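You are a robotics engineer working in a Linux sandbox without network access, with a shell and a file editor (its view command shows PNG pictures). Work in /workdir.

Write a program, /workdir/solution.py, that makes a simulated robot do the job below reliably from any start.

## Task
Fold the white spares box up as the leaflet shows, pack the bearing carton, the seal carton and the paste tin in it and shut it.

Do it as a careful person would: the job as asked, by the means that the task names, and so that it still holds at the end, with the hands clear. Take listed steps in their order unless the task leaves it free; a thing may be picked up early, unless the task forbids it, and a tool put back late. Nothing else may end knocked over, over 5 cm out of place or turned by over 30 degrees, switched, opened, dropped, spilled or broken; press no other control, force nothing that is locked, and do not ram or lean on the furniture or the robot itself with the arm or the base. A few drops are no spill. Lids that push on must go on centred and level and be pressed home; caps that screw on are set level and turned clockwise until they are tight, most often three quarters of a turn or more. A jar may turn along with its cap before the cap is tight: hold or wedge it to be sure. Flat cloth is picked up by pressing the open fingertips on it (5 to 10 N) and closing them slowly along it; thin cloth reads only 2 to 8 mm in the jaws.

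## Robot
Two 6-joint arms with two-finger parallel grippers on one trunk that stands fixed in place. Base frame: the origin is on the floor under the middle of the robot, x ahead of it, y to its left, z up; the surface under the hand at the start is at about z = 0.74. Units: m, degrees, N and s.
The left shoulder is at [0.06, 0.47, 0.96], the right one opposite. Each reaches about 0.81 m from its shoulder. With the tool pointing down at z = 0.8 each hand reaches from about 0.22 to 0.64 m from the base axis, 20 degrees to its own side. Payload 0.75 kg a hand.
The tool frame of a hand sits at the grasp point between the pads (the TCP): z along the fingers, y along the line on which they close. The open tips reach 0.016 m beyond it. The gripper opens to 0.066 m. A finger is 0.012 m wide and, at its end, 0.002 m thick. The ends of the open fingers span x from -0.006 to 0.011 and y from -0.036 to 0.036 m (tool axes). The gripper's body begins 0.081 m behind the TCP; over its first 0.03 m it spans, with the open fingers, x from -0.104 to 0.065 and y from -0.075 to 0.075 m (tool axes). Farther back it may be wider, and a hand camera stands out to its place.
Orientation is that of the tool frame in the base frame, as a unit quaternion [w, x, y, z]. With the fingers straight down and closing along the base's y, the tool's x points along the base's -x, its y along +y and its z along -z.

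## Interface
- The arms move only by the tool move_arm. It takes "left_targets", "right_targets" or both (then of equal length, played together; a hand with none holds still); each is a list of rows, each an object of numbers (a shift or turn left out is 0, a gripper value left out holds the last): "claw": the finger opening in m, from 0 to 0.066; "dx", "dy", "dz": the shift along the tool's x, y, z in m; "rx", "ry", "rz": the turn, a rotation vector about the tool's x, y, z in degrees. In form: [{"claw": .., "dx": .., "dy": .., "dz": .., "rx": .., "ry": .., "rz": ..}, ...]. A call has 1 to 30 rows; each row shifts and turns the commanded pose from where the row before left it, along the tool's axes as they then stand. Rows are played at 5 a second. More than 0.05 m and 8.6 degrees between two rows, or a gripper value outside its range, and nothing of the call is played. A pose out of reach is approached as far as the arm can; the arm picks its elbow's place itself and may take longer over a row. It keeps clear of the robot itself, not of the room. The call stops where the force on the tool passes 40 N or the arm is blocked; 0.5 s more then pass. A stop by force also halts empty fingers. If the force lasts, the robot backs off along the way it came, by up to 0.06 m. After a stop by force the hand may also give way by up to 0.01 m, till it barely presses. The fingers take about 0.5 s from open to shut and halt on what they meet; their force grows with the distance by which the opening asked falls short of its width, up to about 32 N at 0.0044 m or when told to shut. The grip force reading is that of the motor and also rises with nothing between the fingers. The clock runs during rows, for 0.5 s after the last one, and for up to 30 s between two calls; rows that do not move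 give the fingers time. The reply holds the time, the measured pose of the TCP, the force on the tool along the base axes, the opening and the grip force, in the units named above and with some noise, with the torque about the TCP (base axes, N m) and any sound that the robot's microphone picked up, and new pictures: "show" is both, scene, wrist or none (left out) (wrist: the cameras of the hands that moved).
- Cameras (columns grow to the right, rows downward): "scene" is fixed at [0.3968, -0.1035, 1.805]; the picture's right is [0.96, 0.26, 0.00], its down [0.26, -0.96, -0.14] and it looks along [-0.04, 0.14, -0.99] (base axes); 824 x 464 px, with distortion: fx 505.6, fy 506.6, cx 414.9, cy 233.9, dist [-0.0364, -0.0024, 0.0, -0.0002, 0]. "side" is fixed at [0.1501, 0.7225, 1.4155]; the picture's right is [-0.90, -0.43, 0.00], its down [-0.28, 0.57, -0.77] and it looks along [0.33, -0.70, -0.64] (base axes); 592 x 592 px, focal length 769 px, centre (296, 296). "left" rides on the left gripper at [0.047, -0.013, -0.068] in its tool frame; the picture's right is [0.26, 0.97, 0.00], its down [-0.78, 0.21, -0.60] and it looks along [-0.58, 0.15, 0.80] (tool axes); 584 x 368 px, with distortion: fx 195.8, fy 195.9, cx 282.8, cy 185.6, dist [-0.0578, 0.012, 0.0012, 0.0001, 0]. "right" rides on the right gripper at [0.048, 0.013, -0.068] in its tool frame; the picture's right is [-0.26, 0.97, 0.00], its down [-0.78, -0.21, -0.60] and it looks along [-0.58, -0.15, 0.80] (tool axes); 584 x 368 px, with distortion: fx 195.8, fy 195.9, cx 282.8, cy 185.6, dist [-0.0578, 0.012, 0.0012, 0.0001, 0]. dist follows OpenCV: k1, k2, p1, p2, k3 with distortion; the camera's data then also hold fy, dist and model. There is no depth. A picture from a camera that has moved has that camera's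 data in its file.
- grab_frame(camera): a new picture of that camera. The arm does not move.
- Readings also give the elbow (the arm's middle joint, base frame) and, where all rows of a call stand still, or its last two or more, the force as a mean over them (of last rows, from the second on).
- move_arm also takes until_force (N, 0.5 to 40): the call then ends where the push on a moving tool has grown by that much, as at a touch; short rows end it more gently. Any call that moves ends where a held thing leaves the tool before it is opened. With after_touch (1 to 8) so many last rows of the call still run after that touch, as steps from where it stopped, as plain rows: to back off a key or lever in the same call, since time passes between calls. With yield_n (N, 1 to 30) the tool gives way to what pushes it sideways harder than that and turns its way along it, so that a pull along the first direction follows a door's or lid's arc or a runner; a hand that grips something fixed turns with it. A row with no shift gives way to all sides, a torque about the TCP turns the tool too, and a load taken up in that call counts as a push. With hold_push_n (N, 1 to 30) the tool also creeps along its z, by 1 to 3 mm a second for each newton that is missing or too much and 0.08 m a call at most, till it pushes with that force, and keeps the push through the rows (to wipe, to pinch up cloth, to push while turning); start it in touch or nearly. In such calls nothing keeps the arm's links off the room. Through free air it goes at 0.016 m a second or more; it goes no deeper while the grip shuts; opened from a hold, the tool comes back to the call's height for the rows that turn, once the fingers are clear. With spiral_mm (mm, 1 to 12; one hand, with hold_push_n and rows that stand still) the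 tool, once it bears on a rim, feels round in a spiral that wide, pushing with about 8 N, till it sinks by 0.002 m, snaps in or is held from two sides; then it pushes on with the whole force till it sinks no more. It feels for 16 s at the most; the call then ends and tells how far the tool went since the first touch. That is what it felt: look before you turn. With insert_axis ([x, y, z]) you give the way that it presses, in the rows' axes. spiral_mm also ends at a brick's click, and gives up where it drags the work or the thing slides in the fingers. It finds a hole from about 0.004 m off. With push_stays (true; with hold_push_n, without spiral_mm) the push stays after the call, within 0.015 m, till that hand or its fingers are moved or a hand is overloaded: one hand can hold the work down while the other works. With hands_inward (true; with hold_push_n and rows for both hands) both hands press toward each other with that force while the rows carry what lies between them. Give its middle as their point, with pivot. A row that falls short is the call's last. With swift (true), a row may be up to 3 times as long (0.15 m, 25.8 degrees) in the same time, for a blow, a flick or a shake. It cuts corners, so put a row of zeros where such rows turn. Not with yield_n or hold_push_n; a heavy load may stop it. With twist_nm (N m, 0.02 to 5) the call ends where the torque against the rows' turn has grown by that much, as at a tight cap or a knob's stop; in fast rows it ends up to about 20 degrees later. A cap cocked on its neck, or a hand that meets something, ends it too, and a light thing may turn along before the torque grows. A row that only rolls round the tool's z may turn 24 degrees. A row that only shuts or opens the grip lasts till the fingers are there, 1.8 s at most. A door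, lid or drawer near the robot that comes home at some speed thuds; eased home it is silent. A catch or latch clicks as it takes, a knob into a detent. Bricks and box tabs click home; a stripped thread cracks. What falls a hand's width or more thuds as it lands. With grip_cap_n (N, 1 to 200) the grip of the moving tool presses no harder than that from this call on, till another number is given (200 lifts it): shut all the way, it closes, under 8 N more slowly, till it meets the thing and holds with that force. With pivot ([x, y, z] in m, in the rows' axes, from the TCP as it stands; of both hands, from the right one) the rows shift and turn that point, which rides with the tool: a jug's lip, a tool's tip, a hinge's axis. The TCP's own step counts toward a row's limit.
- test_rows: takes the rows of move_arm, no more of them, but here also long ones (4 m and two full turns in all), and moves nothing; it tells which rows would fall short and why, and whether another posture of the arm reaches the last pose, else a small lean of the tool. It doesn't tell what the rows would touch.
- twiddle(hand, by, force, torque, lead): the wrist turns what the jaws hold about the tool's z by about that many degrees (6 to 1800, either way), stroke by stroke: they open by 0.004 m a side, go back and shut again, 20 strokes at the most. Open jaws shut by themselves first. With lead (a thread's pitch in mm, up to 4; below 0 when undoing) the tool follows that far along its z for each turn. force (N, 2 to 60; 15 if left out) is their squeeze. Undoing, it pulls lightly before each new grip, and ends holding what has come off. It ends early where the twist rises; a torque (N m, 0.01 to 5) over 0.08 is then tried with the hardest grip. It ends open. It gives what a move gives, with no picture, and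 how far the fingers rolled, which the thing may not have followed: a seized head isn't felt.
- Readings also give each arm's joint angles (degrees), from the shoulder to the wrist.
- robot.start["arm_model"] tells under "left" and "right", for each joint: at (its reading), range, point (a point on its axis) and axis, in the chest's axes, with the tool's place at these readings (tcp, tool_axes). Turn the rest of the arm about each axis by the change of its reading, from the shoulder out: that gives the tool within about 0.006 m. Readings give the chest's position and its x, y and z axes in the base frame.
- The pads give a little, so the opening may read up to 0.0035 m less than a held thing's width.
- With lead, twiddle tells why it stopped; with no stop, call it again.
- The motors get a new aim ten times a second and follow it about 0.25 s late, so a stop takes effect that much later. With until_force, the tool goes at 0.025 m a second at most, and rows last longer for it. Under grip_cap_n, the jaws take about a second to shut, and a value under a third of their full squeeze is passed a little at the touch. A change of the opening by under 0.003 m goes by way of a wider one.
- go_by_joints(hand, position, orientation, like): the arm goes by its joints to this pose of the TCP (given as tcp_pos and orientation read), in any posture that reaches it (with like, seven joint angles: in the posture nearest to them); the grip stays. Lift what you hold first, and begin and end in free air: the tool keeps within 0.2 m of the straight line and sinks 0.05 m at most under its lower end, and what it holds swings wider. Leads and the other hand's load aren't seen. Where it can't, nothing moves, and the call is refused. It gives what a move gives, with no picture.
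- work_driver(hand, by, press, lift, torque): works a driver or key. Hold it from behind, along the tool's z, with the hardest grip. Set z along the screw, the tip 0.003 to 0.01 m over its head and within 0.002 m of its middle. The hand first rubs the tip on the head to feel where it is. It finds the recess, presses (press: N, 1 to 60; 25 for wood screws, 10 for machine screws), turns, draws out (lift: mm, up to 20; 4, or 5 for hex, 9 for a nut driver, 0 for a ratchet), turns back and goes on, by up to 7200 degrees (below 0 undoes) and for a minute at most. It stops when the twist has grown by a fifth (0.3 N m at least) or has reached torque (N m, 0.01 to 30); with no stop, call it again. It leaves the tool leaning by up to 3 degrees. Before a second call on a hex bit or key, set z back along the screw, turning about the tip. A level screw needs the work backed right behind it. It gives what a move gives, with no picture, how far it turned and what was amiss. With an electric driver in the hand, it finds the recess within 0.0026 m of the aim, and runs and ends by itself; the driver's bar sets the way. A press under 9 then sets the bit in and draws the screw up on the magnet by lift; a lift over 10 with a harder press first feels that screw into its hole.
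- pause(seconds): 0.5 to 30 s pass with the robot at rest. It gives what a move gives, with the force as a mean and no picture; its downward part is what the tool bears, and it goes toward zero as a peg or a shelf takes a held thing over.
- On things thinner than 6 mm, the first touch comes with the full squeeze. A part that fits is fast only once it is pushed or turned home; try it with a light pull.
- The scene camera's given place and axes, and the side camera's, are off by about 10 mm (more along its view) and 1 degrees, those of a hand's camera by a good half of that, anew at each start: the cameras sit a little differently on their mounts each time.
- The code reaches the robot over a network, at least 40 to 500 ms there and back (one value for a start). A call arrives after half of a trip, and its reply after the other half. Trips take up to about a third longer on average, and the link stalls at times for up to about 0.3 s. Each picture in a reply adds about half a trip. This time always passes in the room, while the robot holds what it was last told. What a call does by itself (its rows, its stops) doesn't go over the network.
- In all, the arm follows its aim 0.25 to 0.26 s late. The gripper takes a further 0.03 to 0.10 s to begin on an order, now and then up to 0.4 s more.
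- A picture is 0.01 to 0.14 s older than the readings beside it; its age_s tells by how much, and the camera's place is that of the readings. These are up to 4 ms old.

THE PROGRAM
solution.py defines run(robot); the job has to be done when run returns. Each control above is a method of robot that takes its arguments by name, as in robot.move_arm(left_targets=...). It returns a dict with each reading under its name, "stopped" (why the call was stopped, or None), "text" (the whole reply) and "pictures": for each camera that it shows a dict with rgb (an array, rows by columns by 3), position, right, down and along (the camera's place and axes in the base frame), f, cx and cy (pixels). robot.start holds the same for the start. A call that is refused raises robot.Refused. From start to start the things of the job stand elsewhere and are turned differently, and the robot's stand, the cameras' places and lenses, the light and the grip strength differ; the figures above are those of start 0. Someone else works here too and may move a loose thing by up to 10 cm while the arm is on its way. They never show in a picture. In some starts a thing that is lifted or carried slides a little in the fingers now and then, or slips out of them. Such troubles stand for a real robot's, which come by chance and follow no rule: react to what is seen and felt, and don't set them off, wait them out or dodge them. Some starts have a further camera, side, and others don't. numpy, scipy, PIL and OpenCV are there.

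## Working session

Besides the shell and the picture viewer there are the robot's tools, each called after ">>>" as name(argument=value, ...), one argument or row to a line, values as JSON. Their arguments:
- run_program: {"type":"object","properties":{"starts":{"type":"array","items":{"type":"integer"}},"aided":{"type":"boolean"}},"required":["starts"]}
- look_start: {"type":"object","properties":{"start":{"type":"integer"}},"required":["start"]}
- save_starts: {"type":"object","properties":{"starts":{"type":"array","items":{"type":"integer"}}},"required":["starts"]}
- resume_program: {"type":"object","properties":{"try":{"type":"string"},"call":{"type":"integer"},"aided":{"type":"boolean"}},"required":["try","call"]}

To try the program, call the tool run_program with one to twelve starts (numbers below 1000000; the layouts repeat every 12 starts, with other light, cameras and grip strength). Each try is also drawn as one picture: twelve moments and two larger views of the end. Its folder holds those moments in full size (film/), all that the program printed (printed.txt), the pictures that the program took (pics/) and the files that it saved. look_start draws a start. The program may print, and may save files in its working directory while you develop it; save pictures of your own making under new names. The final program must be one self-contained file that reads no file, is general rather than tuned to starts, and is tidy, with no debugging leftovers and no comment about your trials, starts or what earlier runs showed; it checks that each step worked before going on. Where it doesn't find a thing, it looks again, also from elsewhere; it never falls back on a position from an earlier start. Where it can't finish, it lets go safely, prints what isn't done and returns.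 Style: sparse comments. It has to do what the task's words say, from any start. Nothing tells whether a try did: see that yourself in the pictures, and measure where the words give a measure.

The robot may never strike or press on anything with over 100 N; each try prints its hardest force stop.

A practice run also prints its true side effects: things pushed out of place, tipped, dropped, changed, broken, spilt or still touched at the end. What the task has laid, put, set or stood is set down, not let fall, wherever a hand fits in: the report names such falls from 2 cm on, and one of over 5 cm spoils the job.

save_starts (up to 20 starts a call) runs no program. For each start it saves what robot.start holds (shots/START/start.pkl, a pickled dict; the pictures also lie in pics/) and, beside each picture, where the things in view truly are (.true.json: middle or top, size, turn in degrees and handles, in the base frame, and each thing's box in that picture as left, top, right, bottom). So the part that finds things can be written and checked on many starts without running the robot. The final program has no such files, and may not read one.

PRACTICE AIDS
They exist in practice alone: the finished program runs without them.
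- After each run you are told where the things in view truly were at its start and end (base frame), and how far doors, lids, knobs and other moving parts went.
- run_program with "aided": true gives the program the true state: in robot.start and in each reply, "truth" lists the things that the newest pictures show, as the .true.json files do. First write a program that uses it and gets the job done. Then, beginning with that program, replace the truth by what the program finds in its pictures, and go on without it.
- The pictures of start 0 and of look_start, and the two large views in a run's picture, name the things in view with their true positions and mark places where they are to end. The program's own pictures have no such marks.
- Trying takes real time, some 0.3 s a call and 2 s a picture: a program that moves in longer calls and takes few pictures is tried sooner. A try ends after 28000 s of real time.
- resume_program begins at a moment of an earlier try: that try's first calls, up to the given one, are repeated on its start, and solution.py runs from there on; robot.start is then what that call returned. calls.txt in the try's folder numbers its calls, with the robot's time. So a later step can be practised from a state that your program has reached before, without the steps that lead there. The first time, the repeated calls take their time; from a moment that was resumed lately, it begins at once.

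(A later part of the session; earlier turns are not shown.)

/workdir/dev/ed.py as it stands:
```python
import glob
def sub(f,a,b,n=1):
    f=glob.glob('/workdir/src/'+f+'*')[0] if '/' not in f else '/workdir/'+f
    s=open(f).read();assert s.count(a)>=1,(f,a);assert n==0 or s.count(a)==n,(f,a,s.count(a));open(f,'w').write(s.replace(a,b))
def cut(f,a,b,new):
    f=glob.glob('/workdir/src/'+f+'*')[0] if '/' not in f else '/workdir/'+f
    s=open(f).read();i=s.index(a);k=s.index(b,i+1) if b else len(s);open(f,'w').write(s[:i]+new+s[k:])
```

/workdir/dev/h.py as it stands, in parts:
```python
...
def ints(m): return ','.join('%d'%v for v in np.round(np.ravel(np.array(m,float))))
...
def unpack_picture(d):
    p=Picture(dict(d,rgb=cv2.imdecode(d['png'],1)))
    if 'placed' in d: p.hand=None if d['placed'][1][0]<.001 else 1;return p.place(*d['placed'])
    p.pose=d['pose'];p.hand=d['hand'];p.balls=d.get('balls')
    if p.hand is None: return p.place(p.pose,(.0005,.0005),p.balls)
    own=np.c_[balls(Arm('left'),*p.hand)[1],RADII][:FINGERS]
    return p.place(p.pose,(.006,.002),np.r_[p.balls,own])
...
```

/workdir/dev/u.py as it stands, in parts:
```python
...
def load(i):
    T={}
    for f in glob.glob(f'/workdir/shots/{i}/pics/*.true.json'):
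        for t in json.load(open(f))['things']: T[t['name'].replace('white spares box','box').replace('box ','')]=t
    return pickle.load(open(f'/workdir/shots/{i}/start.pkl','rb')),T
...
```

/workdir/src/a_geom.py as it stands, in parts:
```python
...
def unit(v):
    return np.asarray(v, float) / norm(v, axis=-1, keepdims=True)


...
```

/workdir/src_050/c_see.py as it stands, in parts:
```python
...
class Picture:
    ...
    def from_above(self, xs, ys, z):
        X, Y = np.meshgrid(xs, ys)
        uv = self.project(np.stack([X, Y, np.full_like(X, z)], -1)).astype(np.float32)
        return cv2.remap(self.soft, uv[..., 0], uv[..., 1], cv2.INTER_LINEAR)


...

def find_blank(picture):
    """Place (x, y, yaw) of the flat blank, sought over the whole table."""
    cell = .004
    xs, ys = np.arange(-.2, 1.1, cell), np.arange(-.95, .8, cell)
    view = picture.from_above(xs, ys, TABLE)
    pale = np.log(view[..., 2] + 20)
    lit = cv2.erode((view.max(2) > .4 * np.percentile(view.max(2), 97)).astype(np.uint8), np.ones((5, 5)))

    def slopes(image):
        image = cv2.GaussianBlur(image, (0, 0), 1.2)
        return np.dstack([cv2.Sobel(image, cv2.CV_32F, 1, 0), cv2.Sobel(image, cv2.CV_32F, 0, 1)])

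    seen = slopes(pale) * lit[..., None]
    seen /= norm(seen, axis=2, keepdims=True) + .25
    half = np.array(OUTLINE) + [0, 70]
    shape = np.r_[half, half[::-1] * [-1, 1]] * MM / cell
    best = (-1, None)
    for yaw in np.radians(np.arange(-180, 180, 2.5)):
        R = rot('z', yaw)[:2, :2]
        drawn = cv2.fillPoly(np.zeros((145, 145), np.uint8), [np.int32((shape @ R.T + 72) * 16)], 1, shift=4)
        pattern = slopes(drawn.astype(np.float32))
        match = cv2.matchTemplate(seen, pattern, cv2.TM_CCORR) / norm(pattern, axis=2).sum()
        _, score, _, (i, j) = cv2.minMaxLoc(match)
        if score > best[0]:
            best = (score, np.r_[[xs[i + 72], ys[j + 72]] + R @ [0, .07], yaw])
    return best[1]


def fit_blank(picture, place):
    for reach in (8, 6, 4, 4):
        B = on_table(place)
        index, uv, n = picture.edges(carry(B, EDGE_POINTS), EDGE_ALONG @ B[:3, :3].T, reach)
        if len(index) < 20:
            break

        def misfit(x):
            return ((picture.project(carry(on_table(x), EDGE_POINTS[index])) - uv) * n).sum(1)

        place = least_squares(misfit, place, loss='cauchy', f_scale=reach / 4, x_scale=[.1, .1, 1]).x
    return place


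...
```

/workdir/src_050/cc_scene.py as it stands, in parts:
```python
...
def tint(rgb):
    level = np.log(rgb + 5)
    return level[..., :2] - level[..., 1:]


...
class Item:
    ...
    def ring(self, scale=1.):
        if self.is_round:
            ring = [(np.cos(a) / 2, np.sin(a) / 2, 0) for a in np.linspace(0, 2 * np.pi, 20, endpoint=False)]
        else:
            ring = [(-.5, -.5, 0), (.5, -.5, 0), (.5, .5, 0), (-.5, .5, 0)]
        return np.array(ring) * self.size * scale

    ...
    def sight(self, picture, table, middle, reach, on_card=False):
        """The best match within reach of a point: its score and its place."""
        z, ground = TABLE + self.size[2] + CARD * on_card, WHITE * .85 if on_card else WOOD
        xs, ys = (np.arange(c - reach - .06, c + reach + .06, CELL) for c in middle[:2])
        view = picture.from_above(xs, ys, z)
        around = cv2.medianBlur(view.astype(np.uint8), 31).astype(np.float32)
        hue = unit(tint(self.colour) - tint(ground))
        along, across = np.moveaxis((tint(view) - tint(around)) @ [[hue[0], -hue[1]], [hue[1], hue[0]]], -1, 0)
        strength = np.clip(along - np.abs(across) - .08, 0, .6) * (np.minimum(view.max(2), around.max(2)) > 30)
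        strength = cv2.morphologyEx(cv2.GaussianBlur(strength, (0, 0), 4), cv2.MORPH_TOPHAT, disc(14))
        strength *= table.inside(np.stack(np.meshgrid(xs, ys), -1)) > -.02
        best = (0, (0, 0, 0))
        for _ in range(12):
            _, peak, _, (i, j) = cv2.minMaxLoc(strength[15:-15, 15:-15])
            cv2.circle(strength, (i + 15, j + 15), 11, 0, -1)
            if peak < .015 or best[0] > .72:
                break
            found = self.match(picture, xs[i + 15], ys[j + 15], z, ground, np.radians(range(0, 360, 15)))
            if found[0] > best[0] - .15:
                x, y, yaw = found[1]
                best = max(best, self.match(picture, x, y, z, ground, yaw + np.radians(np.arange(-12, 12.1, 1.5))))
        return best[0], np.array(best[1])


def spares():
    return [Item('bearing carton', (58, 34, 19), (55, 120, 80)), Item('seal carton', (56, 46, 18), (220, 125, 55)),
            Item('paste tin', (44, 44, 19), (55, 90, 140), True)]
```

View /workdir/my/a.png

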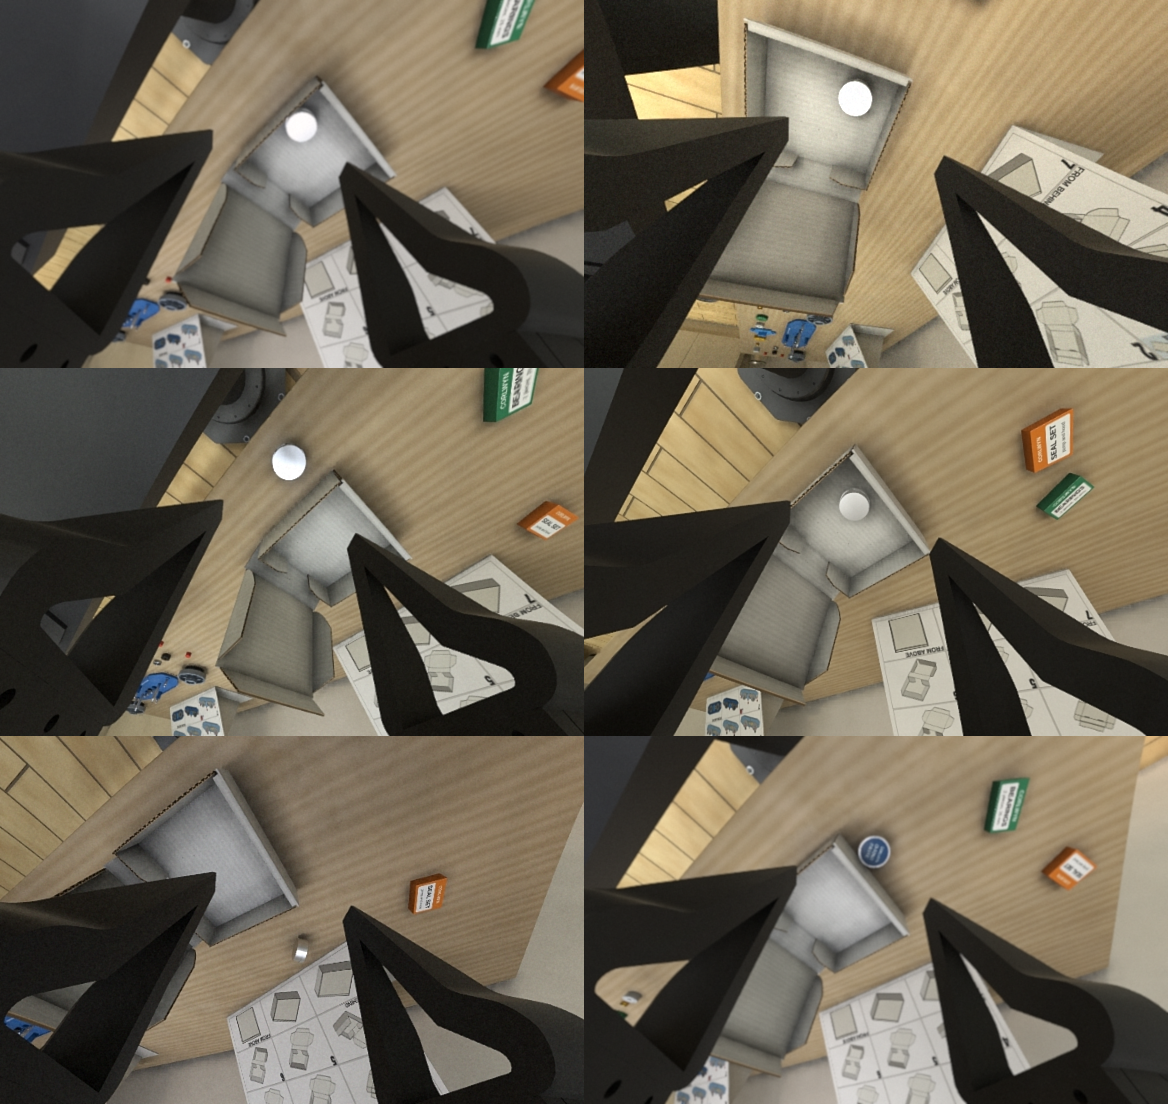

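```bash
cd /workdir; cat src/f_fold.py src/g_lid.py
```

```text
# ---------------------------------------------------------------- folding

FLAP = {'side': 50.5, 'wing': 41.9, 'tuck': 42.5, 'inner': 51.5}
ALONG = {'side+': (-60, -30, 0, 30, 60), 'side-': (-60, -30, 0, 30, 60), 'wing-': (-10, 15, 40),
         'wing+': (10, -15, -40), 'tuck': (-45, 0, 45), 'inner': (-12, 0, 12)}
SIDES = ('side-', 'side+')
HALF = CARD / MM / 2
LEANS = range(-40, 41, 10)


def outside(radius, angle):
    """A point on a flap's outer face, in the cross section of its crease."""
    return radius * heading(angle) + HALF * heading(angle - 90)


def moment(angle, rest):
    return .0058 * np.clip(angle - rest, 0, 9 + .4 * angle)


class Section(NamedTuple):
    """A cross section of a crease, and how a hand stands in it. Lengths in mm, outward and up from the crease."""
    hinge: np.ndarray
    along: float
    lean: float
    roll: float

    @property
    def cost(self):
        return .3 * abs(self.lean) + .015 * self.lean ** 2 + .05 * abs(self.along)

    def step(self, point, tilt, opening=0, finger=0, push=(0, 0)):
        """The inner (-1) or outer (1) fingertip at the point, the hand tilted in over the parent panel."""
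        R = self.hinge[:3, :3]
        hand = rot('y', -np.radians(tilt)) @ rot('x', np.radians(self.lean)) @ axes(-UP, [self.roll, 0, 0])
        at = carry(self.hinge, np.array([point[0], self.along, point[1]]) * MM)
        return corner(R @ hand, opening * MM, finger * self.roll, at)._replace(push=R @ [push[0], 0, push[1]])


def span(length, foot, tilt, angle):
    """The opening at which the outer finger meets a flap while the inner one stands `foot` inside the crease."""
    inner = np.array([-foot, HALF + 2 * heading(tilt)[1]])
    if angle - tilt > 85:
        return (HALF - inner @ heading(angle - 90)) / heading(angle - tilt)[1]
    return (outside(length, angle) - inner) @ heading(tilt - 5)


def pinch_path(length, rest, top, goal, foot):
    """Where the inner finger stands, and the tilts, openings and angles of a flap that is pinched and tilted up."""
    first = -3.2 if rest < 35 else 5
    foot = min(foot, 62 - span(length, 0, first, rest))
    tilts = np.linspace(first, top, 5)
    across = length * heading(rest - first)[1] + foot * (heading(tilts)[1] - heading(first)[1])
    angles = tilts + np.degrees(np.arcsin(np.minimum(across / length, .93)))
    last = goal if rest > 55 else min(goal, top + 84) if rest > 25 else angles[-1]
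    return foot, [(t, span(length, foot, t, a), a) for t, a in zip(np.r_[tilts, top], np.r_[angles, last])]


def stroke_steps(section, length, rest, goal, tilt):
    """The outer finger's pad hooks a flap's edge and takes it up; then its tip lays it over."""
    def at(angle, back=(0, 0)):
        bite = min(np.interp(angle, [100, 150], [14, 9]), outside(length, angle)[1] - 1)
        point = outside(length - 1.5, angle) - bite * heading(max(angle, 85 + tilt)) + back
        extra = np.interp(angle, [135, 160], [0, .35])
        force = (.85 * moment(angle, rest) + extra) / ((length - bite * (angle > 90)) * MM)
        push = force * (heading(angle + 90) if angle > 90 else heading(180) / heading(angle)[1])
        return section.step(point, tilt, np.interp(angle, [80, 150], [66, 16]), 1, push)

    return [at(rest, (7, 25)), at(rest, (7, 0))] + [at(a) for a in np.linspace(rest, goal, 13)]


class Folder(Watcher):
    def hinge(self, name):
        H = on_table(self.place) @ crease(name)
        return H @ pose(p=[-.00325, 0, 0]) if name == 'inner' else H

    def rest(self, name):
        return bend(self.angles, name)

    def sections(self, name, alongs=None):
        return [Section(self.hinge(name), *way) for way in product(alongs or ALONG[name], LEANS, (1, -1))]

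    def pinch(self, name, goal=172):
        """One finger holds the blank down beside the crease, the other takes the flap up by its edge."""
        length, rest, plans = FLAP[name.strip('+-')], self.rest(name), []
        firm = self.firm = rest < 3.5 or (rest < 11 and not self.firm)
        for top in (40, 33, 26) if rest > 55 else (33, 26) if firm else (47, 40, 33, 26):
            foot, path = pinch_path(length, rest, top, goal, 8 if firm else 44)
            plans += [Plan(s.cost - top, [s.step((-foot, HALF), t, o, -1) for t, o, _ in path], (s, foot, path))
                      for s in self.sections(name)]
        plan, _ = self.choose(name, plans, self.card(family(name)))
        arm, (section, foot, path) = plan.arm, plan.detail
        self.trace(name, arm, section[1:], foot, path[-1])

        def at(tilt, opening, up=-1, force=17, inward=0, out=0):
            return section.step((out - foot, HALF + up), tilt, opening, -1, (-inward, -force))

        def nip(tilt, opening, squeeze=8 if rest < 25 else 5):
            return at(tilt, opening, force=force, inward=4).opened((opening - squeeze) * MM)

        first, width, _ = path[0]
        wide, force, out = min(66, width + 4), 17, 4 * (rest > 8)
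        self.travel(arm, at(first, wide, 12 + length * heading(rest)[1], 0, out=out))
        self.peek(arm)
        self.move(arm, [at(first, wide, 2, 0, out=out), at(first, wide, force=0), at(first, wide)], pace=.005)
        self.move(arm, [nip(first, width).pressing(17)] * 4 + [nip(first, width)] * 2,
                  grip_cap_n=12 if firm else 5.5 if rest < 25 else 7)
        self.trace(name, arm)
        for k in range(4):
            (t0, o0, a0), (t1, o1, _) = path[k:k + 2]
            force -= np.clip(norm(arm.force) - 28, 0, 3)
            n = int(max((t1 - t0) / (1 if firm else 2), (o0 - o1) / 2)) + 1
            self.move(arm, [nip(t, o) for t, o in np.linspace((t0, o0), (t1, o1), n + 1)[1:]],
                      grip_cap_n=12 if firm else 5.5 if a0 < 35 else 7)
            self.trace(name, arm)
        top, last, _ = path[-1]
        if last + 3 < arm.opening / MM < span(length, foot, top, top + 52):
            self.move(arm, [nip(top, o, 2.5) for o in np.arange(last, arm.opening / MM, 3.05)[::-1]], grip_cap_n=200)
            self.trace(name, arm)
        force = 9 - np.clip(norm(arm.force) - 27, 0, 6)
        self.move(arm, [arm.step._replace(push=.65 * arm.step.push)] * 2)
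        back = [at(t, min(66, o + 2), 0, force, force / 3 - 2) for t, o, _ in path[4:0:-1]] + [at(first, 66, 4, 0)]
        self.glide(arm, back[:1], pace=.008)
        self.glide(arm, back[1:], pace=.008, grip_cap_n=200)
        self.angles[name] = min(90, 2 * rest + 10)

    def stroke(self, name):
        """Lays a side over, so far that it springs back to upright, while the other hand holds the floor."""
        length, rest = FLAP['side'], self.rest(name)
        goal = 162 if rest < 75 else 166
        plans = [Plan(s.cost + abs(tilt), stroke_steps(s, length, rest, goal, tilt), (s, tilt))
                 for s in self.sections(name) for tilt in (0, -12)]
        away = -np.sign(PANELS[name][1][0])
        spots = [(away * x, y, .1 * x) for x in (0, 40) for y in (-60, 0, 60)]
        plan, hold = self.choose(name, plans, self.card(family(name)), spots, self.card(**{name: 150}))
        arm, steps = plan.arm, plan.steps
        self.trace(name, arm, plan.detail[0][1:], plan.detail[1], hold.detail)
        self.press(hold, 16)
        self.travel(arm, steps[0])
        self.peek(arm)
        for k in range(1, 15, 2):
            self.glide(arm, steps[k:k + 2], pace=.005)
            self.trace(name, arm)
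        for _ in range(4):
            short = arm.tip[2, 3] - arm.step.pose[2, 3]
            if short < .001 or norm(arm.force) > 31:
                break
            self.move(arm, [arm.step._replace(push=arm.step.push - min(5, 1 + short / MM) * UP)])
            self.trace(name, arm)
        self.move(arm, [s.pressing(0) for s in steps[:6:-1] + [steps[7].raised(.04)]], pace=.01)
        self.angles.update(zip(family(name), (86, -36, -36)))
        self.park(arm)
        self.release(hold.arm)

    def fold_ear(self, name):
        """Grips an ear from above and turns it about its crease while the other hand holds the blank."""
        side, rest = PANELS[name][0], self.rest(name)

        def at(angle, azimuth, lean, roll):
            ear = folded(self.place, {side: self.rest(side), name: angle})[name] @ crease(name)
            R = aim(azimuth, lean, 0) @ aim(azimuth, 0, 0).T @ axes(-UP, roll * ear[:3, 2])
            return Step(pose(R, ear[:3, 3] + .05 * ear[:3, 0] + .009 * UP), 0.)

        ways = [(*lean, roll) for lean in [(0, 0)] + list(product((-50, 50), (4, 8, 12))) for roll in (1, -1)]
        plans = [Plan(3 * way[1] - goal, [at(a, *way) for a in np.linspace(rest, goal, 13)], (way, goal))
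                 for way, goal in product(ways, np.minimum([169, 168, 167], rest + np.array([250, 120, 75])))]
        end = -np.sign(PANELS[name][1][1])
        spots = [(x, end * y, .1 * y) for x in (-40, 0, 40) for y in (45, 110)[:1 if self.rest('front') > 8 and end > 0 else 2]]
        if self.rest('front') < 8:
            spots += [(x, y, 25) for x in (-65, 0, 50) for y in (110, 165)]
        plan, hold = self.choose(name, plans, self.card(), spots)
        arm, steps, (way, goal) = plan.arm, plan.steps, plan.detail
        self.trace(name, arm, way, goal, hold.detail)
        self.press(hold, 14)
        self.travel(arm, steps[0].opened(.04))
        self.settle(arm, .002, 2)
        self.glide(arm, [steps[0]] * 3)
        for k in (1, 5, 9):
            self.move(arm, steps[k:k + 4])
            self.trace(name, arm)
        self.move(arm, steps[-1:] * 8 + [at(a, *way) for a in np.linspace(goal, min(.6 * goal, 91), 7)])
        self.glide(arm, [arm.step.opened(.035)] * 3)
        self.move(arm, [arm.step.raised(.045)])
        self.angles[name] = .56 * goal
        self.park(arm)
        self.release(hold.arm)

    def roll_front(self):
        """Raises the front wall from below, rolls the inner wall over the ears and nips it till its tabs click."""
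        def steps(s):
            under = [s.step((116, 30), -36)] + [s.step(r * heading(a) + [HALF, 0], tilt, push=f * heading(a + 90)) for r, a, tilt, f in (
                (114, -.5, -36, 0), (101, 0, -36, 0), (92, 15, -38, 1), (78, 30, -44, 1), (58, 42, -48, 2), (40, 56, -48, 2), (36, 70, -48, 3), (38, 82, -48, 4))]
            over = [s.step(point, tilt, opening, -1, push) for point, tilt, opening, push in (
                ((7, 54), -48, 20, (-4, 0)), ((-3, 72), -50, 32, (-3, 0)), ((-16, 79), -50, 44, (-3, 0)), ((-29, 68), -42, 46, (-2, -3)),
                ((-35, 53), -25, 44, (-2, -4)), ((-36, 38), -8, 41, (-1, -5)), ((-32, 23), -4, 35, (0, -7)),
                ((-24, 12), -2, 27, (0, -7)), ((-7, 11), 0, 8.5, (0, -5)))]
            return under + over

        presses, plans = self.presses(), []
        for s in self.sections('front', (-35, -25, 25, 35)) if presses else ():
            way = steps(s)
            gaps = apart(balls(self.left, way[-1].pose, way[-1].claw)[1], np.array([p.balls for p in presses])).min(1)
            costs = [p.cost for p in presses] + 1000 * np.maximum(0, .035 - gaps) + 1000 * (gaps < .012)
            if s.roll > 0 and costs.min() < 1000:
                plans.append(Plan(s.cost + costs.min(), way, (s, presses[np.argmin(costs)])))
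        swept = self.card(front=90, top=45, inner=45)
        spots = [(x, y, .4 * abs(x - 30) - .3 * y) for x in (-30, 0, 15, 30, 45) for y in (-50, -40, -30, -20)]
        plan, hold = self.choose('front wall', plans, self.card(family('front')), spots, swept, [self.left])
        arm, self.clicks, self.presses_since_rolling = plan.arm, 0, 0
        self.trace('front', arm, plan.detail[0][1:], hold.detail, plan.detail[1].detail)
        self.press(hold, 17)
        self.travel(arm, plan.steps[0])
        self.peek(arm)
        for k in range(1, 18, 4):
            self.glide(arm, plan.steps[k:k + 4])
            self.trace('front', arm, full=True)
        self.grip(arm, .0085)
        self.release(hold.arm)
        self.press_top(plan.detail[1], arm)
        self.move(arm, [arm.step.raised(.06)])
        self.angles.update(dict(front=89.5, top=85, inner=94) if self.clicks else dict(front=55, top=30, inner=65))

    def presses(self):
        B, plans = on_table(self.place), []
        for along, lean, tilt, roll in product((-.07, -.055, .055, .07), range(-45, 46, 5), (0, 9, 17), (90, -90)):
            R = B[:3, :3] @ rot('x', np.radians(tilt)) @ aim(0, lean, roll)
            plans.append(Plan(.3 * abs(lean) + .8 * tilt, [Step(pose(R, carry(B, [along, .079, z])), 0.) for z in (.055, .095)],
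                              (along * 1000, lean, tilt, roll)))
        return self.rank(self.right, plans, self.card(front=90, top=90, inner=90))

    def press_top(self, plan, nipper=None):
        """Presses on the top of the front wall, which sinks its tabs into their slots."""
        B, arm = on_table(self.place), plan.arm
        y = carry(inv(B), nipper.tip[:3, 3])[1] + nipper.opening / 2 - .0065 if nipper else .0775
        step = plan.steps[0].shifted((y - .079) * B[:3, 1])
        self.trace('top', arm, y * 1000)
        self.travel(arm, step.raised(.03).shifted(-.1 * B[:3, 1]))
        self.move(arm, [step.raised(.03), step.raised(.01)])
        self.settle(arm)
        self.trace('top', arm, full=True)
        for force in (0, 8, 14, 19, 23, 26, 29, 32):
            if norm(arm.force) < 32:
                self.move(arm, [step.pressing(force)] * 2, pace=.004)
            self.trace('top', arm, full=True)
            for claw in (.013, .007) if nipper and force > 20 and self.clicks < 2 else ():
                self.grip(nipper, claw)
            if self.clicks > 1 or arm.tip[2, 3] < step.pose[2, 3] - .005:
                break
        if nipper:
            self.move(nipper, [nipper.step.pressing(0).opened(.03)] * 3)
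        while norm(arm.force) < 29 and force < 34 and arm.tip[2, 3] > step.pose[2, 3] - .005:
            force += 3
            self.move(arm, [step.pressing(force)] * 3)
            self.trace('top', arm, full=True)
        self.release(arm)
        self.move(arm, [arm.step.shifted(-.1 * B[:3, 1])])

    def lock_front(self):
        if self.rest('front') < 84:
            return self.roll_front()
        plan, _ = self.choose('front wall', self.presses(), self.card())
        self.travel(plan.arm, plan.steps[1])
        self.peek(plan.arm)
        self.press_top(plan)
        self.presses_since_rolling += 1

    def slide(self, place):
        """Takes the blank to another place by a side that stands up."""
        motions = [blend(on_table(self.place), on_table(place), s) @ inv(on_table(self.place)) for s in np.linspace(0, 1, 7)]
        plans = []
        for name in SIDES:
            rest = self.rest(name)
            for s in self.sections(name) if rest > 26 else ():
                step = s.step(36 * heading(rest + .1 * (90 - rest)), max(-47, .8 * (rest - 90)))
                plans.append(Plan(s.cost - rest, [step._replace(pose=M @ step.pose) for M in motions], (s, min(45, rest) * MM)))
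        plan, _ = self.choose('box', plans, [])
        arm, first, last, wide = plan.arm, plan.steps[0], plan.steps[-1], plan.detail[1]
        self.trace('slide', arm, plan.detail[0][1:], place * [1000, 1000, 57.3])
        self.travel(arm, first.opened(wide).shifted(-.035 * first.pose[:3, 2]))
        self.peek(arm)
        self.track(arm, [first.opened(wide)], pace=.009)
        self.glide(arm, [first, first, first.raised(.002)])
        self.move(arm, [s.raised(.002) for s in plan.steps], pace=.006, degrees=2)
        self.settle(arm, .002, 2)
        self.trace('slide', arm)
        self.move(arm, [last] + [last.opened(wide)] * 3 + [last.opened(wide).shifted(-.04 * last.pose[:3, 2])])
        self.place = place


# ---------------------------------------------------------------- the lid

FLOOR_SPOTS = [(x, y, .2 * abs(x) + .3 * y) for x in (-20, 0, 20) for y in (-10, 5, 20, 35)]


def on_lid(back, lid, radius):
    return 51.5 * heading(back) + outside(radius, back + lid)


class Closer(Folder):
    def lid_slope(self):
        return self.rest('back') + self.rest('lid')

    def lift_lid(self):
        """Turns the lid up by a wing, so that it springs back to well above the table."""
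        def at(angle):
            return folded(self.place, {'lid': angle})['lid']

        plans, rest = [], self.lid_slope()
        for m, lean, roll in product((1, -1), (30, 38, 46), (1, -1)):
            inward = np.radians(self.rest('wing+' if m > 0 else 'wing-') - 87)
            grip = pose(rot('x', np.radians(lean)) @ rot('y', -m * inward) @ axes(-UP, [roll, 0, 0]), [m * (.084 - .025 * inward), -.21, .026])
            plans.append(Plan(0, [Step(at(a) @ grip, 0.) for a in np.linspace(rest, 64, 7)] + [Step(at(32) @ grip, 0.)], (m, lean, roll)))
        plan, hold = self.choose('lid', plans, self.card(), FLOOR_SPOTS, self.card(lid=64), [self.right])
        arm, steps = plan.arm, plan.steps
        self.trace('lid', arm, plan.detail, hold.detail)
        self.press(hold, 18)
        self.travel(arm, steps[0].opened(.04))
        self.glide(arm, [steps[0]] * 3)
        self.move(arm, steps[:7], pace=.006)
        self.trace('lid', arm, full=True)
        self.move(arm, steps[5:3:-1] + steps[7:], pace=.006)
        self.glide(arm, [arm.step.opened(.03)] * 3)
        self.move(arm, [arm.step.shifted(-.05 * arm.step.pose[:3, 2])])
        self.angles['lid'] = 25
        self.park(arm)
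        self.release(hold.arm)

    def raise_back(self):
        """Gets under the lid, stands it up, and goes on down to the back wall and raises that."""
        def steps(s):
            first = self.lid_slope()
            under = min(50, (on_lid(0, first, 152.5)[1] - 4) / heading(65)[1]) * heading(65)
            edge = [on_lid(.12 * (a - first), a - .12 * (a - first), 152.5) - under for a in np.linspace(first, 65, 4)]
            lid = [(point, 0, 0) for point in [edge[0] + [55, 0]] + edge + [on_lid(9, 68, 70)]]
            wall = [(r * heading(a) + [HALF, 0], f, a) for r, a, f in ((66, 19, 1), (53, 18, 2), (45, 24, 3), (39, 45, 3), (36, 70, 3), (38, 88, 5))]
            return [s.step(point, -48, push=f * heading(a + 90)) for point, f, a in lid + wall]

        plans = [Plan(s.cost, steps(s), s) for s in self.sections('back', (0,))]
        plan, hold = self.choose('back wall', plans, self.card(family('back')), FLOOR_SPOTS, self.card(back=88, lid=27), [self.right])
        arm, steps = plan.arm, plan.steps
        self.trace('lid', arm, plan.detail[1:], hold.detail)
        self.press(hold, 18)
        self.travel(arm, steps[0])
        self.move(arm, steps[1:6], pace=.006)
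        self.trace('lid', arm, full=True)
        for step in steps[6:]:
            self.track(arm, [step])
            self.trace('lid', arm, full=True)
        self.move(arm, [plan.detail.step((out, 38), -48) for out in (5, 60, 170)], pace=.008)
        self.angles.update(back=40, lid=37)
        self.park(arm)
        self.release(hold.arm)

    def shut(self):
        """One hand backs the front wall, then steers the tuck in. The other holds the back wall up and takes the lid over."""
        def over(m):
            B = on_table(self.place)
            return [corner(B[:3, :3] @ aim(azimuth, lean, 90 * (m - 1) - roll), .062, m, carry(B, np.array([0, -83 - back, z]) * MM),
                           B[:3, 1])._replace(push=push * B[:3, 1] - down * UP)
                    for back, z, azimuth, lean, roll, push, down in (
                (130, 41, 72, 50, 0, 0, 0), (45, 41, 72, 50, 0, 0, 0), (12, 41, 72, 50, 0, 3, 0), (0, 41, 72, 50, 0, 6, 0),
                (0, 41, 72, 52, 35, 6, 0), (0, 40, 90, 52, 90, 6, 0), (0, 40, 90, 31, 90, 5, 0), (3, 40, 90, 31, 90, 0, 0),
                (2, 40, 90, 23, 90, 4, 2), (1, 40, 90, 17, 90, 5, 5), (0, 40, 90, 13, 90, 4, 10))]

        def steer(s):
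            return [s.step(point, -40, push=push) for point, push in (
                ((15, 40), (0, 0)), ((2, 40), (0, 0)), ((20, 45), (0, 0)), ((20, 80), (0, 0)), ((4, 72), (0, 0)), ((-13, 57), (-4, 0)))]

        plan, _ = self.choose('lid', [Plan(0, over(m), (0, m)) for m in (1, -1)], self.card(family('back')))
        stop, _ = self.choose('front wall', [Plan(s.cost, steer(s), s) for s in self.sections('front', (0,))], self.card())
        self.trace('lid', plan.arm, plan.detail[1:], stop.detail[1:])
        self.travel(stop.arm, stop.steps[0].raised(.03))
        self.peek(stop.arm)
        self.move(stop.arm, stop.steps[:1])
        self.move(stop.arm, stop.steps[1:2], pace=.004)
        arm = plan.arm
        self.travel(arm, plan.steps[0])
        self.move(arm, plan.steps[1:2])
        for part in (plan.steps[2:4], plan.steps[4:6], plan.steps[6:8]):
            self.track(arm, part)
            self.trace('lid', arm, full=True)
        self.move(stop.arm, stop.steps[2:5], pace=.005)
        self.trace('lid', stop.arm, full=True)
        self.track(stop.arm, stop.steps[5:], pace=.003)
        self.trace('lid', stop.arm, full=True)
        for step in plan.steps[8:10]:
            self.track(arm, [step])
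            self.trace('lid', arm, full=True)
        self.move(stop.arm, stop.steps[3:4])
        self.trace('lid', stop.arm, full=True)
        self.glide(arm, plan.steps[10:], pace=.005)
        self.trace('lid', arm, full=True)
        self.release(arm)
        self.move(arm, [arm.step.shifted(on_table(self.place)[:3, :3] @ [0, -.06, .06])])
        self.angles.update(back=89, lid=92, tuck=88)
```

```bash
cd /workdir; cat src/cd_track.py; grep -n -B3 -A2 'passed its limit' runs/051_start72/log.txt | cut -c1-400; sed -n 775,786p runs/051_start72/calls.txt | cut -c1-400
```

```text
# ---------------------------------------------------------------- finding the box in pictures

NAMED = list(PANELS)
CORNERS = np.array([[(x * MM, y * MM, z) for x, y in np.resize(outline, (12, 2)) for z in (0, CARD)] for *_, outline in PANELS.values()])
TRAY = {'front': 89.5, 'top': 88, 'inner': 91, 'side+': 89.5, 'side-': 89.5, 'front ear+': 90, 'front ear-': 90}


def panel_map():
    drawn = np.full((660, 660), -1, np.int32)
    for k, (*_, outline) in enumerate(PANELS.values()):
        cv2.fillPoly(drawn, [np.int32((np.array(outline) + 329.5) * 8)], k, shift=3)
    return drawn


def panel_at(x, y, drawn=panel_map()):
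    return drawn[tuple((v / MM + 330).clip(0, 659).astype(int) for v in (y, x))]


def seam_table():
    """Points on both faces of the flat blank's cut edges and creases."""
    seams = [(panel_at(*(p - .002 * np.cross(UP, a))[:2]), p - CARD / 2 * UP, a, True) for p, a in zip(EDGE_POINTS, EDGE_ALONG)]
    for k, name in enumerate(NAMED[1:], 1):
        H, half = crease(name), .02 if 'ear' in name else .068
        seams += [(k, H[:3, 3] + s * H[:3, 1], H[:3, 1], False) for s in np.arange(-half, half + .001, .008)]
    return np.array([seam + (face,) for seam in seams for face in (1, -1)],
                    [('panel', int), ('point', float, 3), ('along', float, 3), ('cut', bool), ('face', int)])


SEAMS = seam_table()


def dot(a, b):
    return np.einsum('...i,...i', a, b)[..., None]


def stacked(place, angles):
    frames = folded(place, angles)
    return np.array([frames[name] for name in NAMED])


def outlines(picture, frames, names):
    """Where the picture should step from white card to a cut edge or the table, for a stack of states of the box."""
    seams = SEAMS[np.isin(SEAMS['panel'], [NAMED.index(name) for name in names])]
    T, eye, face, cut = frames[:, seams['panel']], picture.pose[:3, 3], seams['face'][:, None], seams['cut'][:, None]
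    middle, along = (np.einsum('hnij,nj->hni', T[..., :3, :3], seams[key]) for key in ('point', 'along'))
    middle, normal = middle + T[..., :3, 3], T[..., :3, 2]
    far = norm(eye - middle, axis=-1, keepdims=True)
    sight, pixel, outward = (eye - middle) / far, far / picture.focal[0], np.cross(normal, along)
    across = np.cross(sight, along)
    length = norm(across, axis=-1, keepdims=True) + 1e-9
    across /= length
    width = cut * CARD * dot(outward, sight) / length / pixel
    strip = width > .6
    way = np.sign(np.where(strip, -face * dot(normal, across), np.where(cut, dot(outward, across), face)))
    points = middle + face * CARD / 2 * np.where(cut, normal, 1.2 * across)
    points -= strip * np.maximum(0, .7 - .27 * width) * pixel * way * across
    probes = points + np.where(strip, -1, 1) * way * across * (1.5 * pixel + .0005)
    back = inv(frames)
    origin = (back[..., :3, :3] @ eye + back[..., :3, 3])[..., None]
    rays = back[..., :3, :3] @ np.swapaxes(probes - eye, 1, 2)[:, None]
    share = (CARD / 2 - origin[:, :, 2]) / (rays[:, :, 2] + 1e-12)
    own = np.arange(len(NAMED))[:, None]
    hits = (share > 0) & (panel_at(*(origin[:, :, k] + share * rays[:, :, k] for k in (0, 1))) == own)
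    hidden = (hits & (own != seams['panel']) & (share < 1 - .001 / far[:, None, :, 0])).any(1)
    white = np.where(cut, (face * dot(normal, sight) > 0) * np.interp(face * normal[..., 2:], [-.3, .4], [0, 1]), .4)[..., 0]
    plain = np.where(strip[..., 0], ~hidden * np.where(hits.any(1), .8, np.clip(width[..., 0] - 1.2, 0, .6)), white * ~hits.any(1))
    weight = plain * picture.clear(picture.project(points)) * np.minimum(1, .0013 * length / pixel)[..., 0]
    return seams['panel'], points, way * along, weight


def support(picture, frames, names):
    """For a stack of states: how much of these panels' outlines is found, and how much should be."""
    _, points, along, weight = outlines(picture, frames, names)
    uv, n = picture.across(points, along)
    return np.array([(weight * picture.steps(uv, n)).sum(1), weight.sum(1)])


def bent(angles, name, angle):
    """The wall top and the inner wall are mostly hidden, so they are taken to roll over as the front wall rises."""
    if name == 'front':
        angles = bent(angles, 'inner', np.interp(angle, [5, 50, 86], [min(20, bend(angles, 'inner')), 113, 179]))
    top = np.interp(angle, [0, 113, 180], [0, 40, 88])
    return {**angles, **({'top': top, 'inner': angle - top} if name == 'inner' else {name: angle})}


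def bend(angles, name):
    return angles.get(name, 0) + (angles.get('top', 0) if name == 'inner' else 0)


def silhouette(picture, place, angles):
    frames, drawn = stacked(place, angles), np.zeros(picture.card.shape, np.uint8)
    for corners in np.int32(picture.project(CORNERS @ np.swapaxes(frames[:, :3, :3], 1, 2) + frames[:, None, :3, 3]) * 8):
        cv2.fillConvexPoly(drawn, cv2.convexHull(corners), 1, shift=3)
    return drawn


def seek_place(picture, place, angles, reach, turns):
    """The place within reach where the box's silhouette matches the fixed camera's picture best, and how well."""
    middle, best = np.r_[place[:2], TABLE + .02], (-np.inf,)
    half = int(reach * picture.focal[0] / norm(middle - picture.pose[:3, 3]))
    padded = np.pad(picture.card, half)
    for yaw in place[2] + np.radians(turns):
        drawn = np.float32(silhouette(picture, np.r_[place[:2], yaw], angles))
        rim = drawn - cv2.blur(drawn, (15, 15))
        u, v, w, h = cv2.boundingRect(np.uint8(np.abs(rim) > .001))
        if w:
            rim, seen = rim[v:v + h, u:u + w], padded[v:v + h + 2 * half, u:u + w + 2 * half]
            _, most, _, (u, v) = cv2.minMaxLoc(cv2.matchTemplate(seen, rim, cv2.TM_CCORR))
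            share = most / (np.abs(rim * seen[v:v + h, u:u + w]).sum() + .05 * np.abs(rim).sum())
            best = max(best, (most, share, *picture.on_plane(picture.project(middle) + (u - half, v - half), middle[2])[:2], yaw))
    return (np.array(best[2:]), best[1]) if best[1:] else (place, 0)


def find_box(picture, place, angles):
    found, share = seek_place(picture, place, angles, .03, range(-9, 10, 3))
    if share < .7:
        found, _ = seek_place(picture, place, angles, .2, range(-45, 46, 3))
    return seek_place(picture, found, angles, .012, np.linspace(-2.1, 2.1, 7))


def seek_lid(pictures, place, angles):
    def score(option):
        state = {**angles, 'back': option[0], 'lid': option[1]}
        return sum(picture.card[silhouette(picture, place, state) > 0].sum() for picture in pictures)

    best = max(product(range(0, 91, 15), range(0, 97, 8)), key=score)
    for step in (4, 2, 1):
        best = max((np.clip(np.add(best, (u * step, (v - u) * step)), 0, (90, 96)) for u, v in product(range(-2, 3), repeat=2)), key=score)
    return {**angles, 'back': best[0], 'lid': best[1]}


def seek_bend(pictures, place, angles, name):
    """The best angles when one crease is bent through all its range."""
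    grid = np.arange(-80 if 'ear' in name else 0, 90 if name == 'front' else 118, 1.4)
    frames = np.array([stacked(place, bent(angles, name, a)) for a in grid])
    found, sought = sum(support(picture, frames, family(name)) for picture in pictures)
    return bent(angles, name, grid[np.argmax(found - .35 * sought - .01 * np.abs(grid - bend(angles, name)))])


def fit_box(pictures, place, angles, names, loose, reaches):
    """Moves the box, its loose creases and the cameras a little, till the outlines lie on the pictures' edges."""
    spread = np.r_[.01, .01, .05, list(loose.values()), np.ravel([np.repeat(p.slack, 3) for p in pictures])]
    x, first = np.zeros(len(spread)), 3 + len(loose)

    def state(x):
        now = angles
        for name, change in zip(loose, x[3:]):
            now = bent(now, name, bend(angles, name) + change)
        return place + x[:3], now

    def cameras(x):
        return [p.start @ nudge(v) for p, v in zip(pictures, x[first:].reshape(-1, 6))]

    x[first:] = np.ravel([np.r_[turn_of(D[:3, :3]), D[:3, 3]] for D in (inv(p.start) @ p.pose for p in pictures)])
    for reach in reaches:
        frames, matches, weights = stacked(*state(x)), [], []
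        for picture in pictures:
            panel, (points,), (along,), (weight,) = outlines(picture, frames[None], names)
            shown = np.flatnonzero(weight)
            index, uv, n = picture.edges(points[shown], along[shown], reach, pale=True)
            index = shown[index]
            matches.append((panel[index], inv(frames)[panel[index]] @ np.c_[points[index], np.ones(len(index))][..., None], uv, n))
            weights.append(weight[index])

        def misfit(x):
            frames = stacked(*state(x))
            return np.concatenate([dot(picture.project((frames[panel] @ points)[:, :3, 0], camera) - uv, n)[:, 0]
                                   for picture, camera, (panel, points, uv, n) in zip(pictures, cameras(x), matches)])

        miss, change = misfit(x), np.zeros(len(x))
        J = np.array([misfit(x + d) - miss for d in np.diag(spread) * 1e-3]).T / 1e-3
        for scale in reach * np.array([1, .5, .3, .2, .2]):
            w = np.concatenate(weights) / (1 + ((miss + J @ change) / scale) ** 2)
            change = -np.linalg.solve((J.T * w) @ J + np.eye(len(x)), (J.T * w) @ miss + x / spread)
        x = x + change * spread
        for picture, camera in zip(pictures, cameras(x)):
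            picture.pose = camera
    return state(x)


def share_found(pictures, place, angles, names):
    found, sought = sum(support(picture, stacked(place, angles)[None], names)[:, 0] for picture in pictures)
    return found / (sought + 1), sought


def measure(pictures, place, angles, part):
    """The box's place and angles from the fixed camera's picture and any others; the part may have bent by any amount."""
    bending = [] if part == 'floor' else family('back' if part == 'lid' else part)
    steady = [name for name in NAMED if name not in bending]
    place, _ = find_box(pictures[0], place, angles)
    if part == 'lid':
        angles = seek_lid(pictures, place, angles)
        place, _ = find_box(pictures[0], place, angles)
    place, _ = fit_box(pictures, place, angles, steady, {}, (6, 4))
    if part == 'lid':
        angles = seek_lid(pictures, place, angles)
    elif bending:
        angles = seek_bend(pictures, place, angles, part)
    loose = {name: 1.5 for name in NAMED if name != 'top' and abs(bend(angles, name)) > 20}
    if part not in ('floor', 'lid'):
        loose[part] = 10
    if bend(angles, 'front') > 80:
        angles, loose = {**angles, **TRAY}, {name: slack for name, slack in loose.items() if name not in TRAY}
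    return fit_box(pictures, place, angles, NAMED, loose, (3, 2, 2))


44-734 wing- R -10,0,1 40 26,9,172: 62 o56 e0,0,0 F24 | 76 o49 e2,1,-1 F24 | 82 o48 e2,1,-1 F29 | 90 o45 e5,1,-1 F25 | 94 o45 e4,1,-2 F27 | 159 o15 e2,2,2 F37 | => 461,-19,9  0.65/56 (ck 755) 
45-755 slide R 0,0,1 425,-30,8:  o2 e1,0,-1 F15 | => 425,-30,8  0.65/76 (ck 770) 
46-770 wing- R -10,0,-1 44 26,9,172: 88 o51 e-1,-1,0 F24 | 88 o51 e0,0,0 F26 | 88 o50 e1,0,-1 F27 | 90 o50 e2,0,-1 F29 | 98 o47 e5,1,-1 F23 | 166 o13 e3,2,1 F34 | 
47:   [783] stopped in row 2 (right hand): the force on the tool passed its limit at 40 N (the readings are from after the stop)
48-
49:784 TROUBLE a lid wing is not up (an arm was stopped in row 2 (right hand): the force on the tool passed its limit at 40 N) 0.00 ; => 442,-22,11 Wn96 0.68/61 (ck 792) 
50-792 slide R 0,0,1 415,-20,1:  o2 e-1,0,-1 F14 | => 413,-20,1  0.68/85 (ck 807) 
51-807 tuck R 0,0,-1 8 33,47,43: 1 o48 e0,-1,0 F23 | 11 o48 e0,-2,0 F25 | 21 o48 e0,-1,0 F27 | 31 o47 e1,0,0 F31 | 39 o44 e2,-1,0 F28 | => 411,-12,2 K15 0.68/70 (ck 828) 
775 1452.8 s move_arm
776 1454.6 s move_arm
777 1455.8 s move_arm
778 1456.9 s move_arm
779 1458.1 s move_arm
780 1459.9 s move_arm
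781 1463.1 s move_arm
782 1464.1 s move_arm
783 1465.0 s move_arm
784 1465.8 s go_by_joints
785 1469.1 s move_arm
786 1470.1 s move_arm
```

```bash
cd /workdir; cp -r src src_051; dev/py - <<'EOF'
from ed import *
cut('c_s','def find_blank(picture):','def fit_blank(','''def match_outline(view, level, shape, yaws):
    """Where in a view from above the level falls all round a shape (in cells): the score, the column, the row and the yaw."""
    def slopes(image):
        image = cv2.GaussianBlur(np.float32(image), (0, 0), 1.2)
        return np.dstack([cv2.Sobel(image, cv2.CV_32F, 1, 0), cv2.Sobel(image, cv2.CV_32F, 0, 1)])

    lit = cv2.erode((view.max(2) > .4 * np.percentile(view.max(2), 97)).astype(np.uint8), np.ones((5, 5)))
    seen = slopes(level) * lit[..., None]
    seen /= norm(seen, axis=2, keepdims=True) + .25
    half, best = int(norm(shape, axis=1).max()) + 5, (-1,)
    for yaw in np.radians(yaws):
        corners = np.int32((shape @ rot('z', yaw)[:2, :2].T + half) * 16)
        pattern = slopes(cv2.fillPoly(np.zeros((2 * half + 1,) * 2, np.uint8), [corners], 1, shift=4))
        _, score, _, (i, j) = cv2.minMaxLoc(cv2.matchTemplate(seen, pattern, cv2.TM_CCORR) / norm(pattern, axis=2).sum())
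        best = max(best, (score, i + half, j + half, yaw))
    return best


def find_blank(picture):
    """Place (x, y, yaw) of the flat blank, sought over the whole table."""
    cell, half = .004, np.array(OUTLINE) + [0, 70]
    xs, ys = np.arange(-.2, 1.1, cell), np.arange(-.95, .8, cell)
    view = picture.from_above(xs, ys, TABLE)
    _, i, j, yaw = match_outline(view, np.log(view[..., 2] + 20), np.r_[half, half[::-1] * [-1, 1]] * MM / cell, np.arange(-180, 180, 2.5))
    return np.r_[[xs[i], ys[j]] + .07 * rot('z', yaw)[:2, 1], yaw]


''')
sub('cc_','''        return best[0], np.array(best[1])

''','''        return best[0], np.array(best[1])

    def sight_underside(self, picture, middle, reach):
        """As sight, but by the outline alone: a spare that has fallen may lie on its print."""
        cell = .002
        xs, ys = (np.arange(c - reach - .05, c + reach + .05, cell) for c in middle[:2])
        view = picture.from_above(xs, ys, TABLE + self.size[2] + CARD / 2)
        level = np.log(view[..., 2] + 20) if self.is_round else tint(view) @ unit(tint(self.colour) - tint(WOOD))
        score, i, j, yaw = match_outline(view, level, self.ring()[:, :2] / cell, [0] if self.is_round else range(0, 180, 3))
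        return score, np.array([xs[i], ys[j], yaw])

''')
EOF
cat > dev/un.py <<'EOF'
from ov import *
import re
for d in sys.argv[1:]:
  for f in sorted(glob.glob('/workdir/runs/%s/rec/*_item.pk'%d)):
    r=pickle.load(open(f,'rb'));p=unpack_picture(r['pictures'][0]);name,middle,reach=r['parts']
    it=[i for i in spares() if i.name==name][0]
    s0,x0=max((it.sight(p,type('T',(),{'inside':lambda s,q:np.ones(q.shape[:-1])})(),middle,reach,c) for c in (0,1)),key=lambda v:v[0])
    s,x=it.sight_underside(p,middle,reach)
    print(f.split('/')[3][-2:],f[-12:-8],name[:4],reach,'%.2f'%s0,ints(x0*[1e3,1e3,57.3]),'| %.2f'%s,ints(x*[1e3,1e3,57.3]))
EOF
dev/py dev/un.py '051_start7[2-7]'
```

```text
72 0953 past 0.11 0.93 336,239,0 | 0.48 335,238,0
72 0957 past 0.03 0.94 336,237,0 | 0.22 336,275,0
72 0974 past 0.11 0.82 368,109,0 | 0.30 368,111,0
72 0978 past 0.03 0.61 370,108,0 | 0.30 368,111,0
72 0991 past 0.11 0.93 304,268,0 | 0.48 302,268,0
72 1000 past 0.11 0.94 303,269,0 | 0.49 304,268,0
72 1004 past 0.03 0.93 304,265,0 | 0.21 329,221,0
72 1023 past 0.11 0.22 211,9,0 | 0.59 358,25,0
72 1031 past 0.13 0.34 203,100,0 | 0.46 358,25,0
72 1034 past 0.13 0.31 652,-103,0 | 0.46 644,124,0
72 1039 past 0.13 0.28 391,286,0 | 0.32 287,445,0
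72 1042 past 0.13 0.45 556,346,0 | 0.54 557,346,0
72 1045 past 0.13 0.22 391,280,0 | 0.48 355,27,0
72 1048 past 0.13 0.27 644,127,0 | 0.44 647,130,0
72 1053 past 0.13 0.05 489,-240,0 | 0.26 202,-83,0
72 1056 past 0.13 0.29 490,-113,0 | 0.39 658,-102,0
72 1059 past 0.13 0.19 441,-576,0 | 0.32 205,-549,0
72 1062 past 0.13 0.00 0,0,0 | 0.20 473,-356,0
73 0948 past 0.11 0.93 627,229,0 | 0.46 627,229,0
73 0952 past 0.03 0.90 628,230,0 | 0.39 628,229,0
73 0972 past 0.11 0.02 494,71,0 | 0.51 449,50,0
73 0980 past 0.13 0.29 241,15,0 | 0.48 450,52,0
73 0983 past 0.13 0.05 496,75,0 | 0.38 450,52,0
73 0986 past 0.13 0.29 382,267,0 | 0.39 249,374,0
73 0989 past 0.13 0.41 524,230,0 | 0.47 525,229,0
73 0992 past 0.13 0.30 232,113,0 | 0.44 213,46,0
73 0995 past 0.13 0.37 524,225,0 | 0.65 449,49,0
73 1000 past 0.13 0.24 233,-167,0 | 0.24 285,-209,0
73 1003 past 0.13 0.00 0,0,0 | 0.34 479,-36,0
73 1006 past 0.13 0.06 468,-577,0 | 0.27 230,-551,0
73 1009 past 0.13 0.00 0,0,0 | 0.21 470,-580,0
74 0902 past 0.11 0.94 284,217,0 | 0.50 283,215,0
74 0906 past 0.03 0.86 286,214,0 | 0.35 236,249,0
74 0925 past 0.11 0.23 272,41,0 | 0.70 272,41,0
74 0933 past 0.13 0.30 274,37,0 | 0.76 275,37,0
74 0936 past 0.13 0.24 681,86,0 | 0.39 680,85,0
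74 0942 past 0.13 0.25 368,277,0 | 0.41 283,437,0
74 0945 past 0.13 0.56 633,272,0 | 0.57 630,277,0
74 0948 past 0.13 0.22 391,256,0 | 0.62 273,43,0
74 0951 past 0.13 0.51 634,275,0 | 0.50 632,275,0
74 0956 past 0.13 0.10 211,-110,0 | 0.22 201,-71,0
74 0959 past 0.13 0.09 482,-54,0 | 0.29 421,-58,0
74 0962 past 0.13 0.00 0,0,0 | 0.21 329,-576,0
74 0965 past 0.13 0.00 0,0,0 | 0.21 435,-578,0
75 0400 seal 0.11 0.93 465,205,176 | 0.48 461,206,174
75 0404 seal 0.03 0.84 463,205,176 | 0.30 465,205,174
75 0416 seal 0.11 0.93 465,266,176 | 0.47 462,266,171
75 0816 past 0.11 0.92 318,279,0 | 0.44 320,279,0
75 0820 past 0.03 0.94 320,275,0 | 0.14 270,255,0
75 0838 past 0.11 0.17 253,35,0 | 0.63 383,16,0
75 0846 past 0.13 0.21 197,109,0 | 0.46 382,18,0
75 0849 past 0.13 0.30 654,-68,0 | 0.37 672,-126,0
75 0854 past 0.13 0.53 458,270,0 | 0.49 458,269,0
75 0857 past 0.13 0.35 462,269,0 | 0.44 462,268,0
75 0860 past 0.13 0.56 460,271,0 | 0.56 460,265,0
75 0863 past 0.13 0.47 465,270,0 | 0.58 384,16,0
75 0868 past 0.13 0.24 236,-151,0 | 0.32 369,-86,0
75 0871 past 0.13 0.29 649,-125,0 | 0.42 649,-122,0
75 0874 past 0.13 0.47 349,-572,0 | 0.30 347,-582,0
75 0877 past 0.13 0.39 540,-578,0 | 0.24 487,-534,0
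77 0897 past 0.11 0.93 499,264,0 | 0.45 499,263,0
77 0901 past 0.03 0.56 500,265,0 | 0.34 501,266,0
77 0919 past 0.11 0.03 334,66,0 | 0.29 575,220,0
77 0927 past 0.13 0.25 254,-122,0 | 0.40 203,-30,0
77 0930 past 0.13 0.33 651,117,0 | 0.40 651,120,0
77 0933 past 0.13 0.21 241,386,0 | 0.28 225,386,0
77 0936 past 0.13 0.49 596,268,0 | 0.49 597,272,0
77 0939 past 0.13 0.22 309,271,0 | 0.37 199,16,0
77 0942 past 0.13 0.47 596,271,0 | 0.46 597,270,0
77 0947 past 0.13 0.12 406,-108,0 | 0.29 292,-108,0
77 0950 past 0.13 0.45 483,-97,0 | 0.17 462,-240,0
77 0953 past 0.13 0.42 348,-575,0 | 0.38 197,-530,0
77 0956 past 0.13 0.36 548,-583,0 | 0.22 457,-592,0
```

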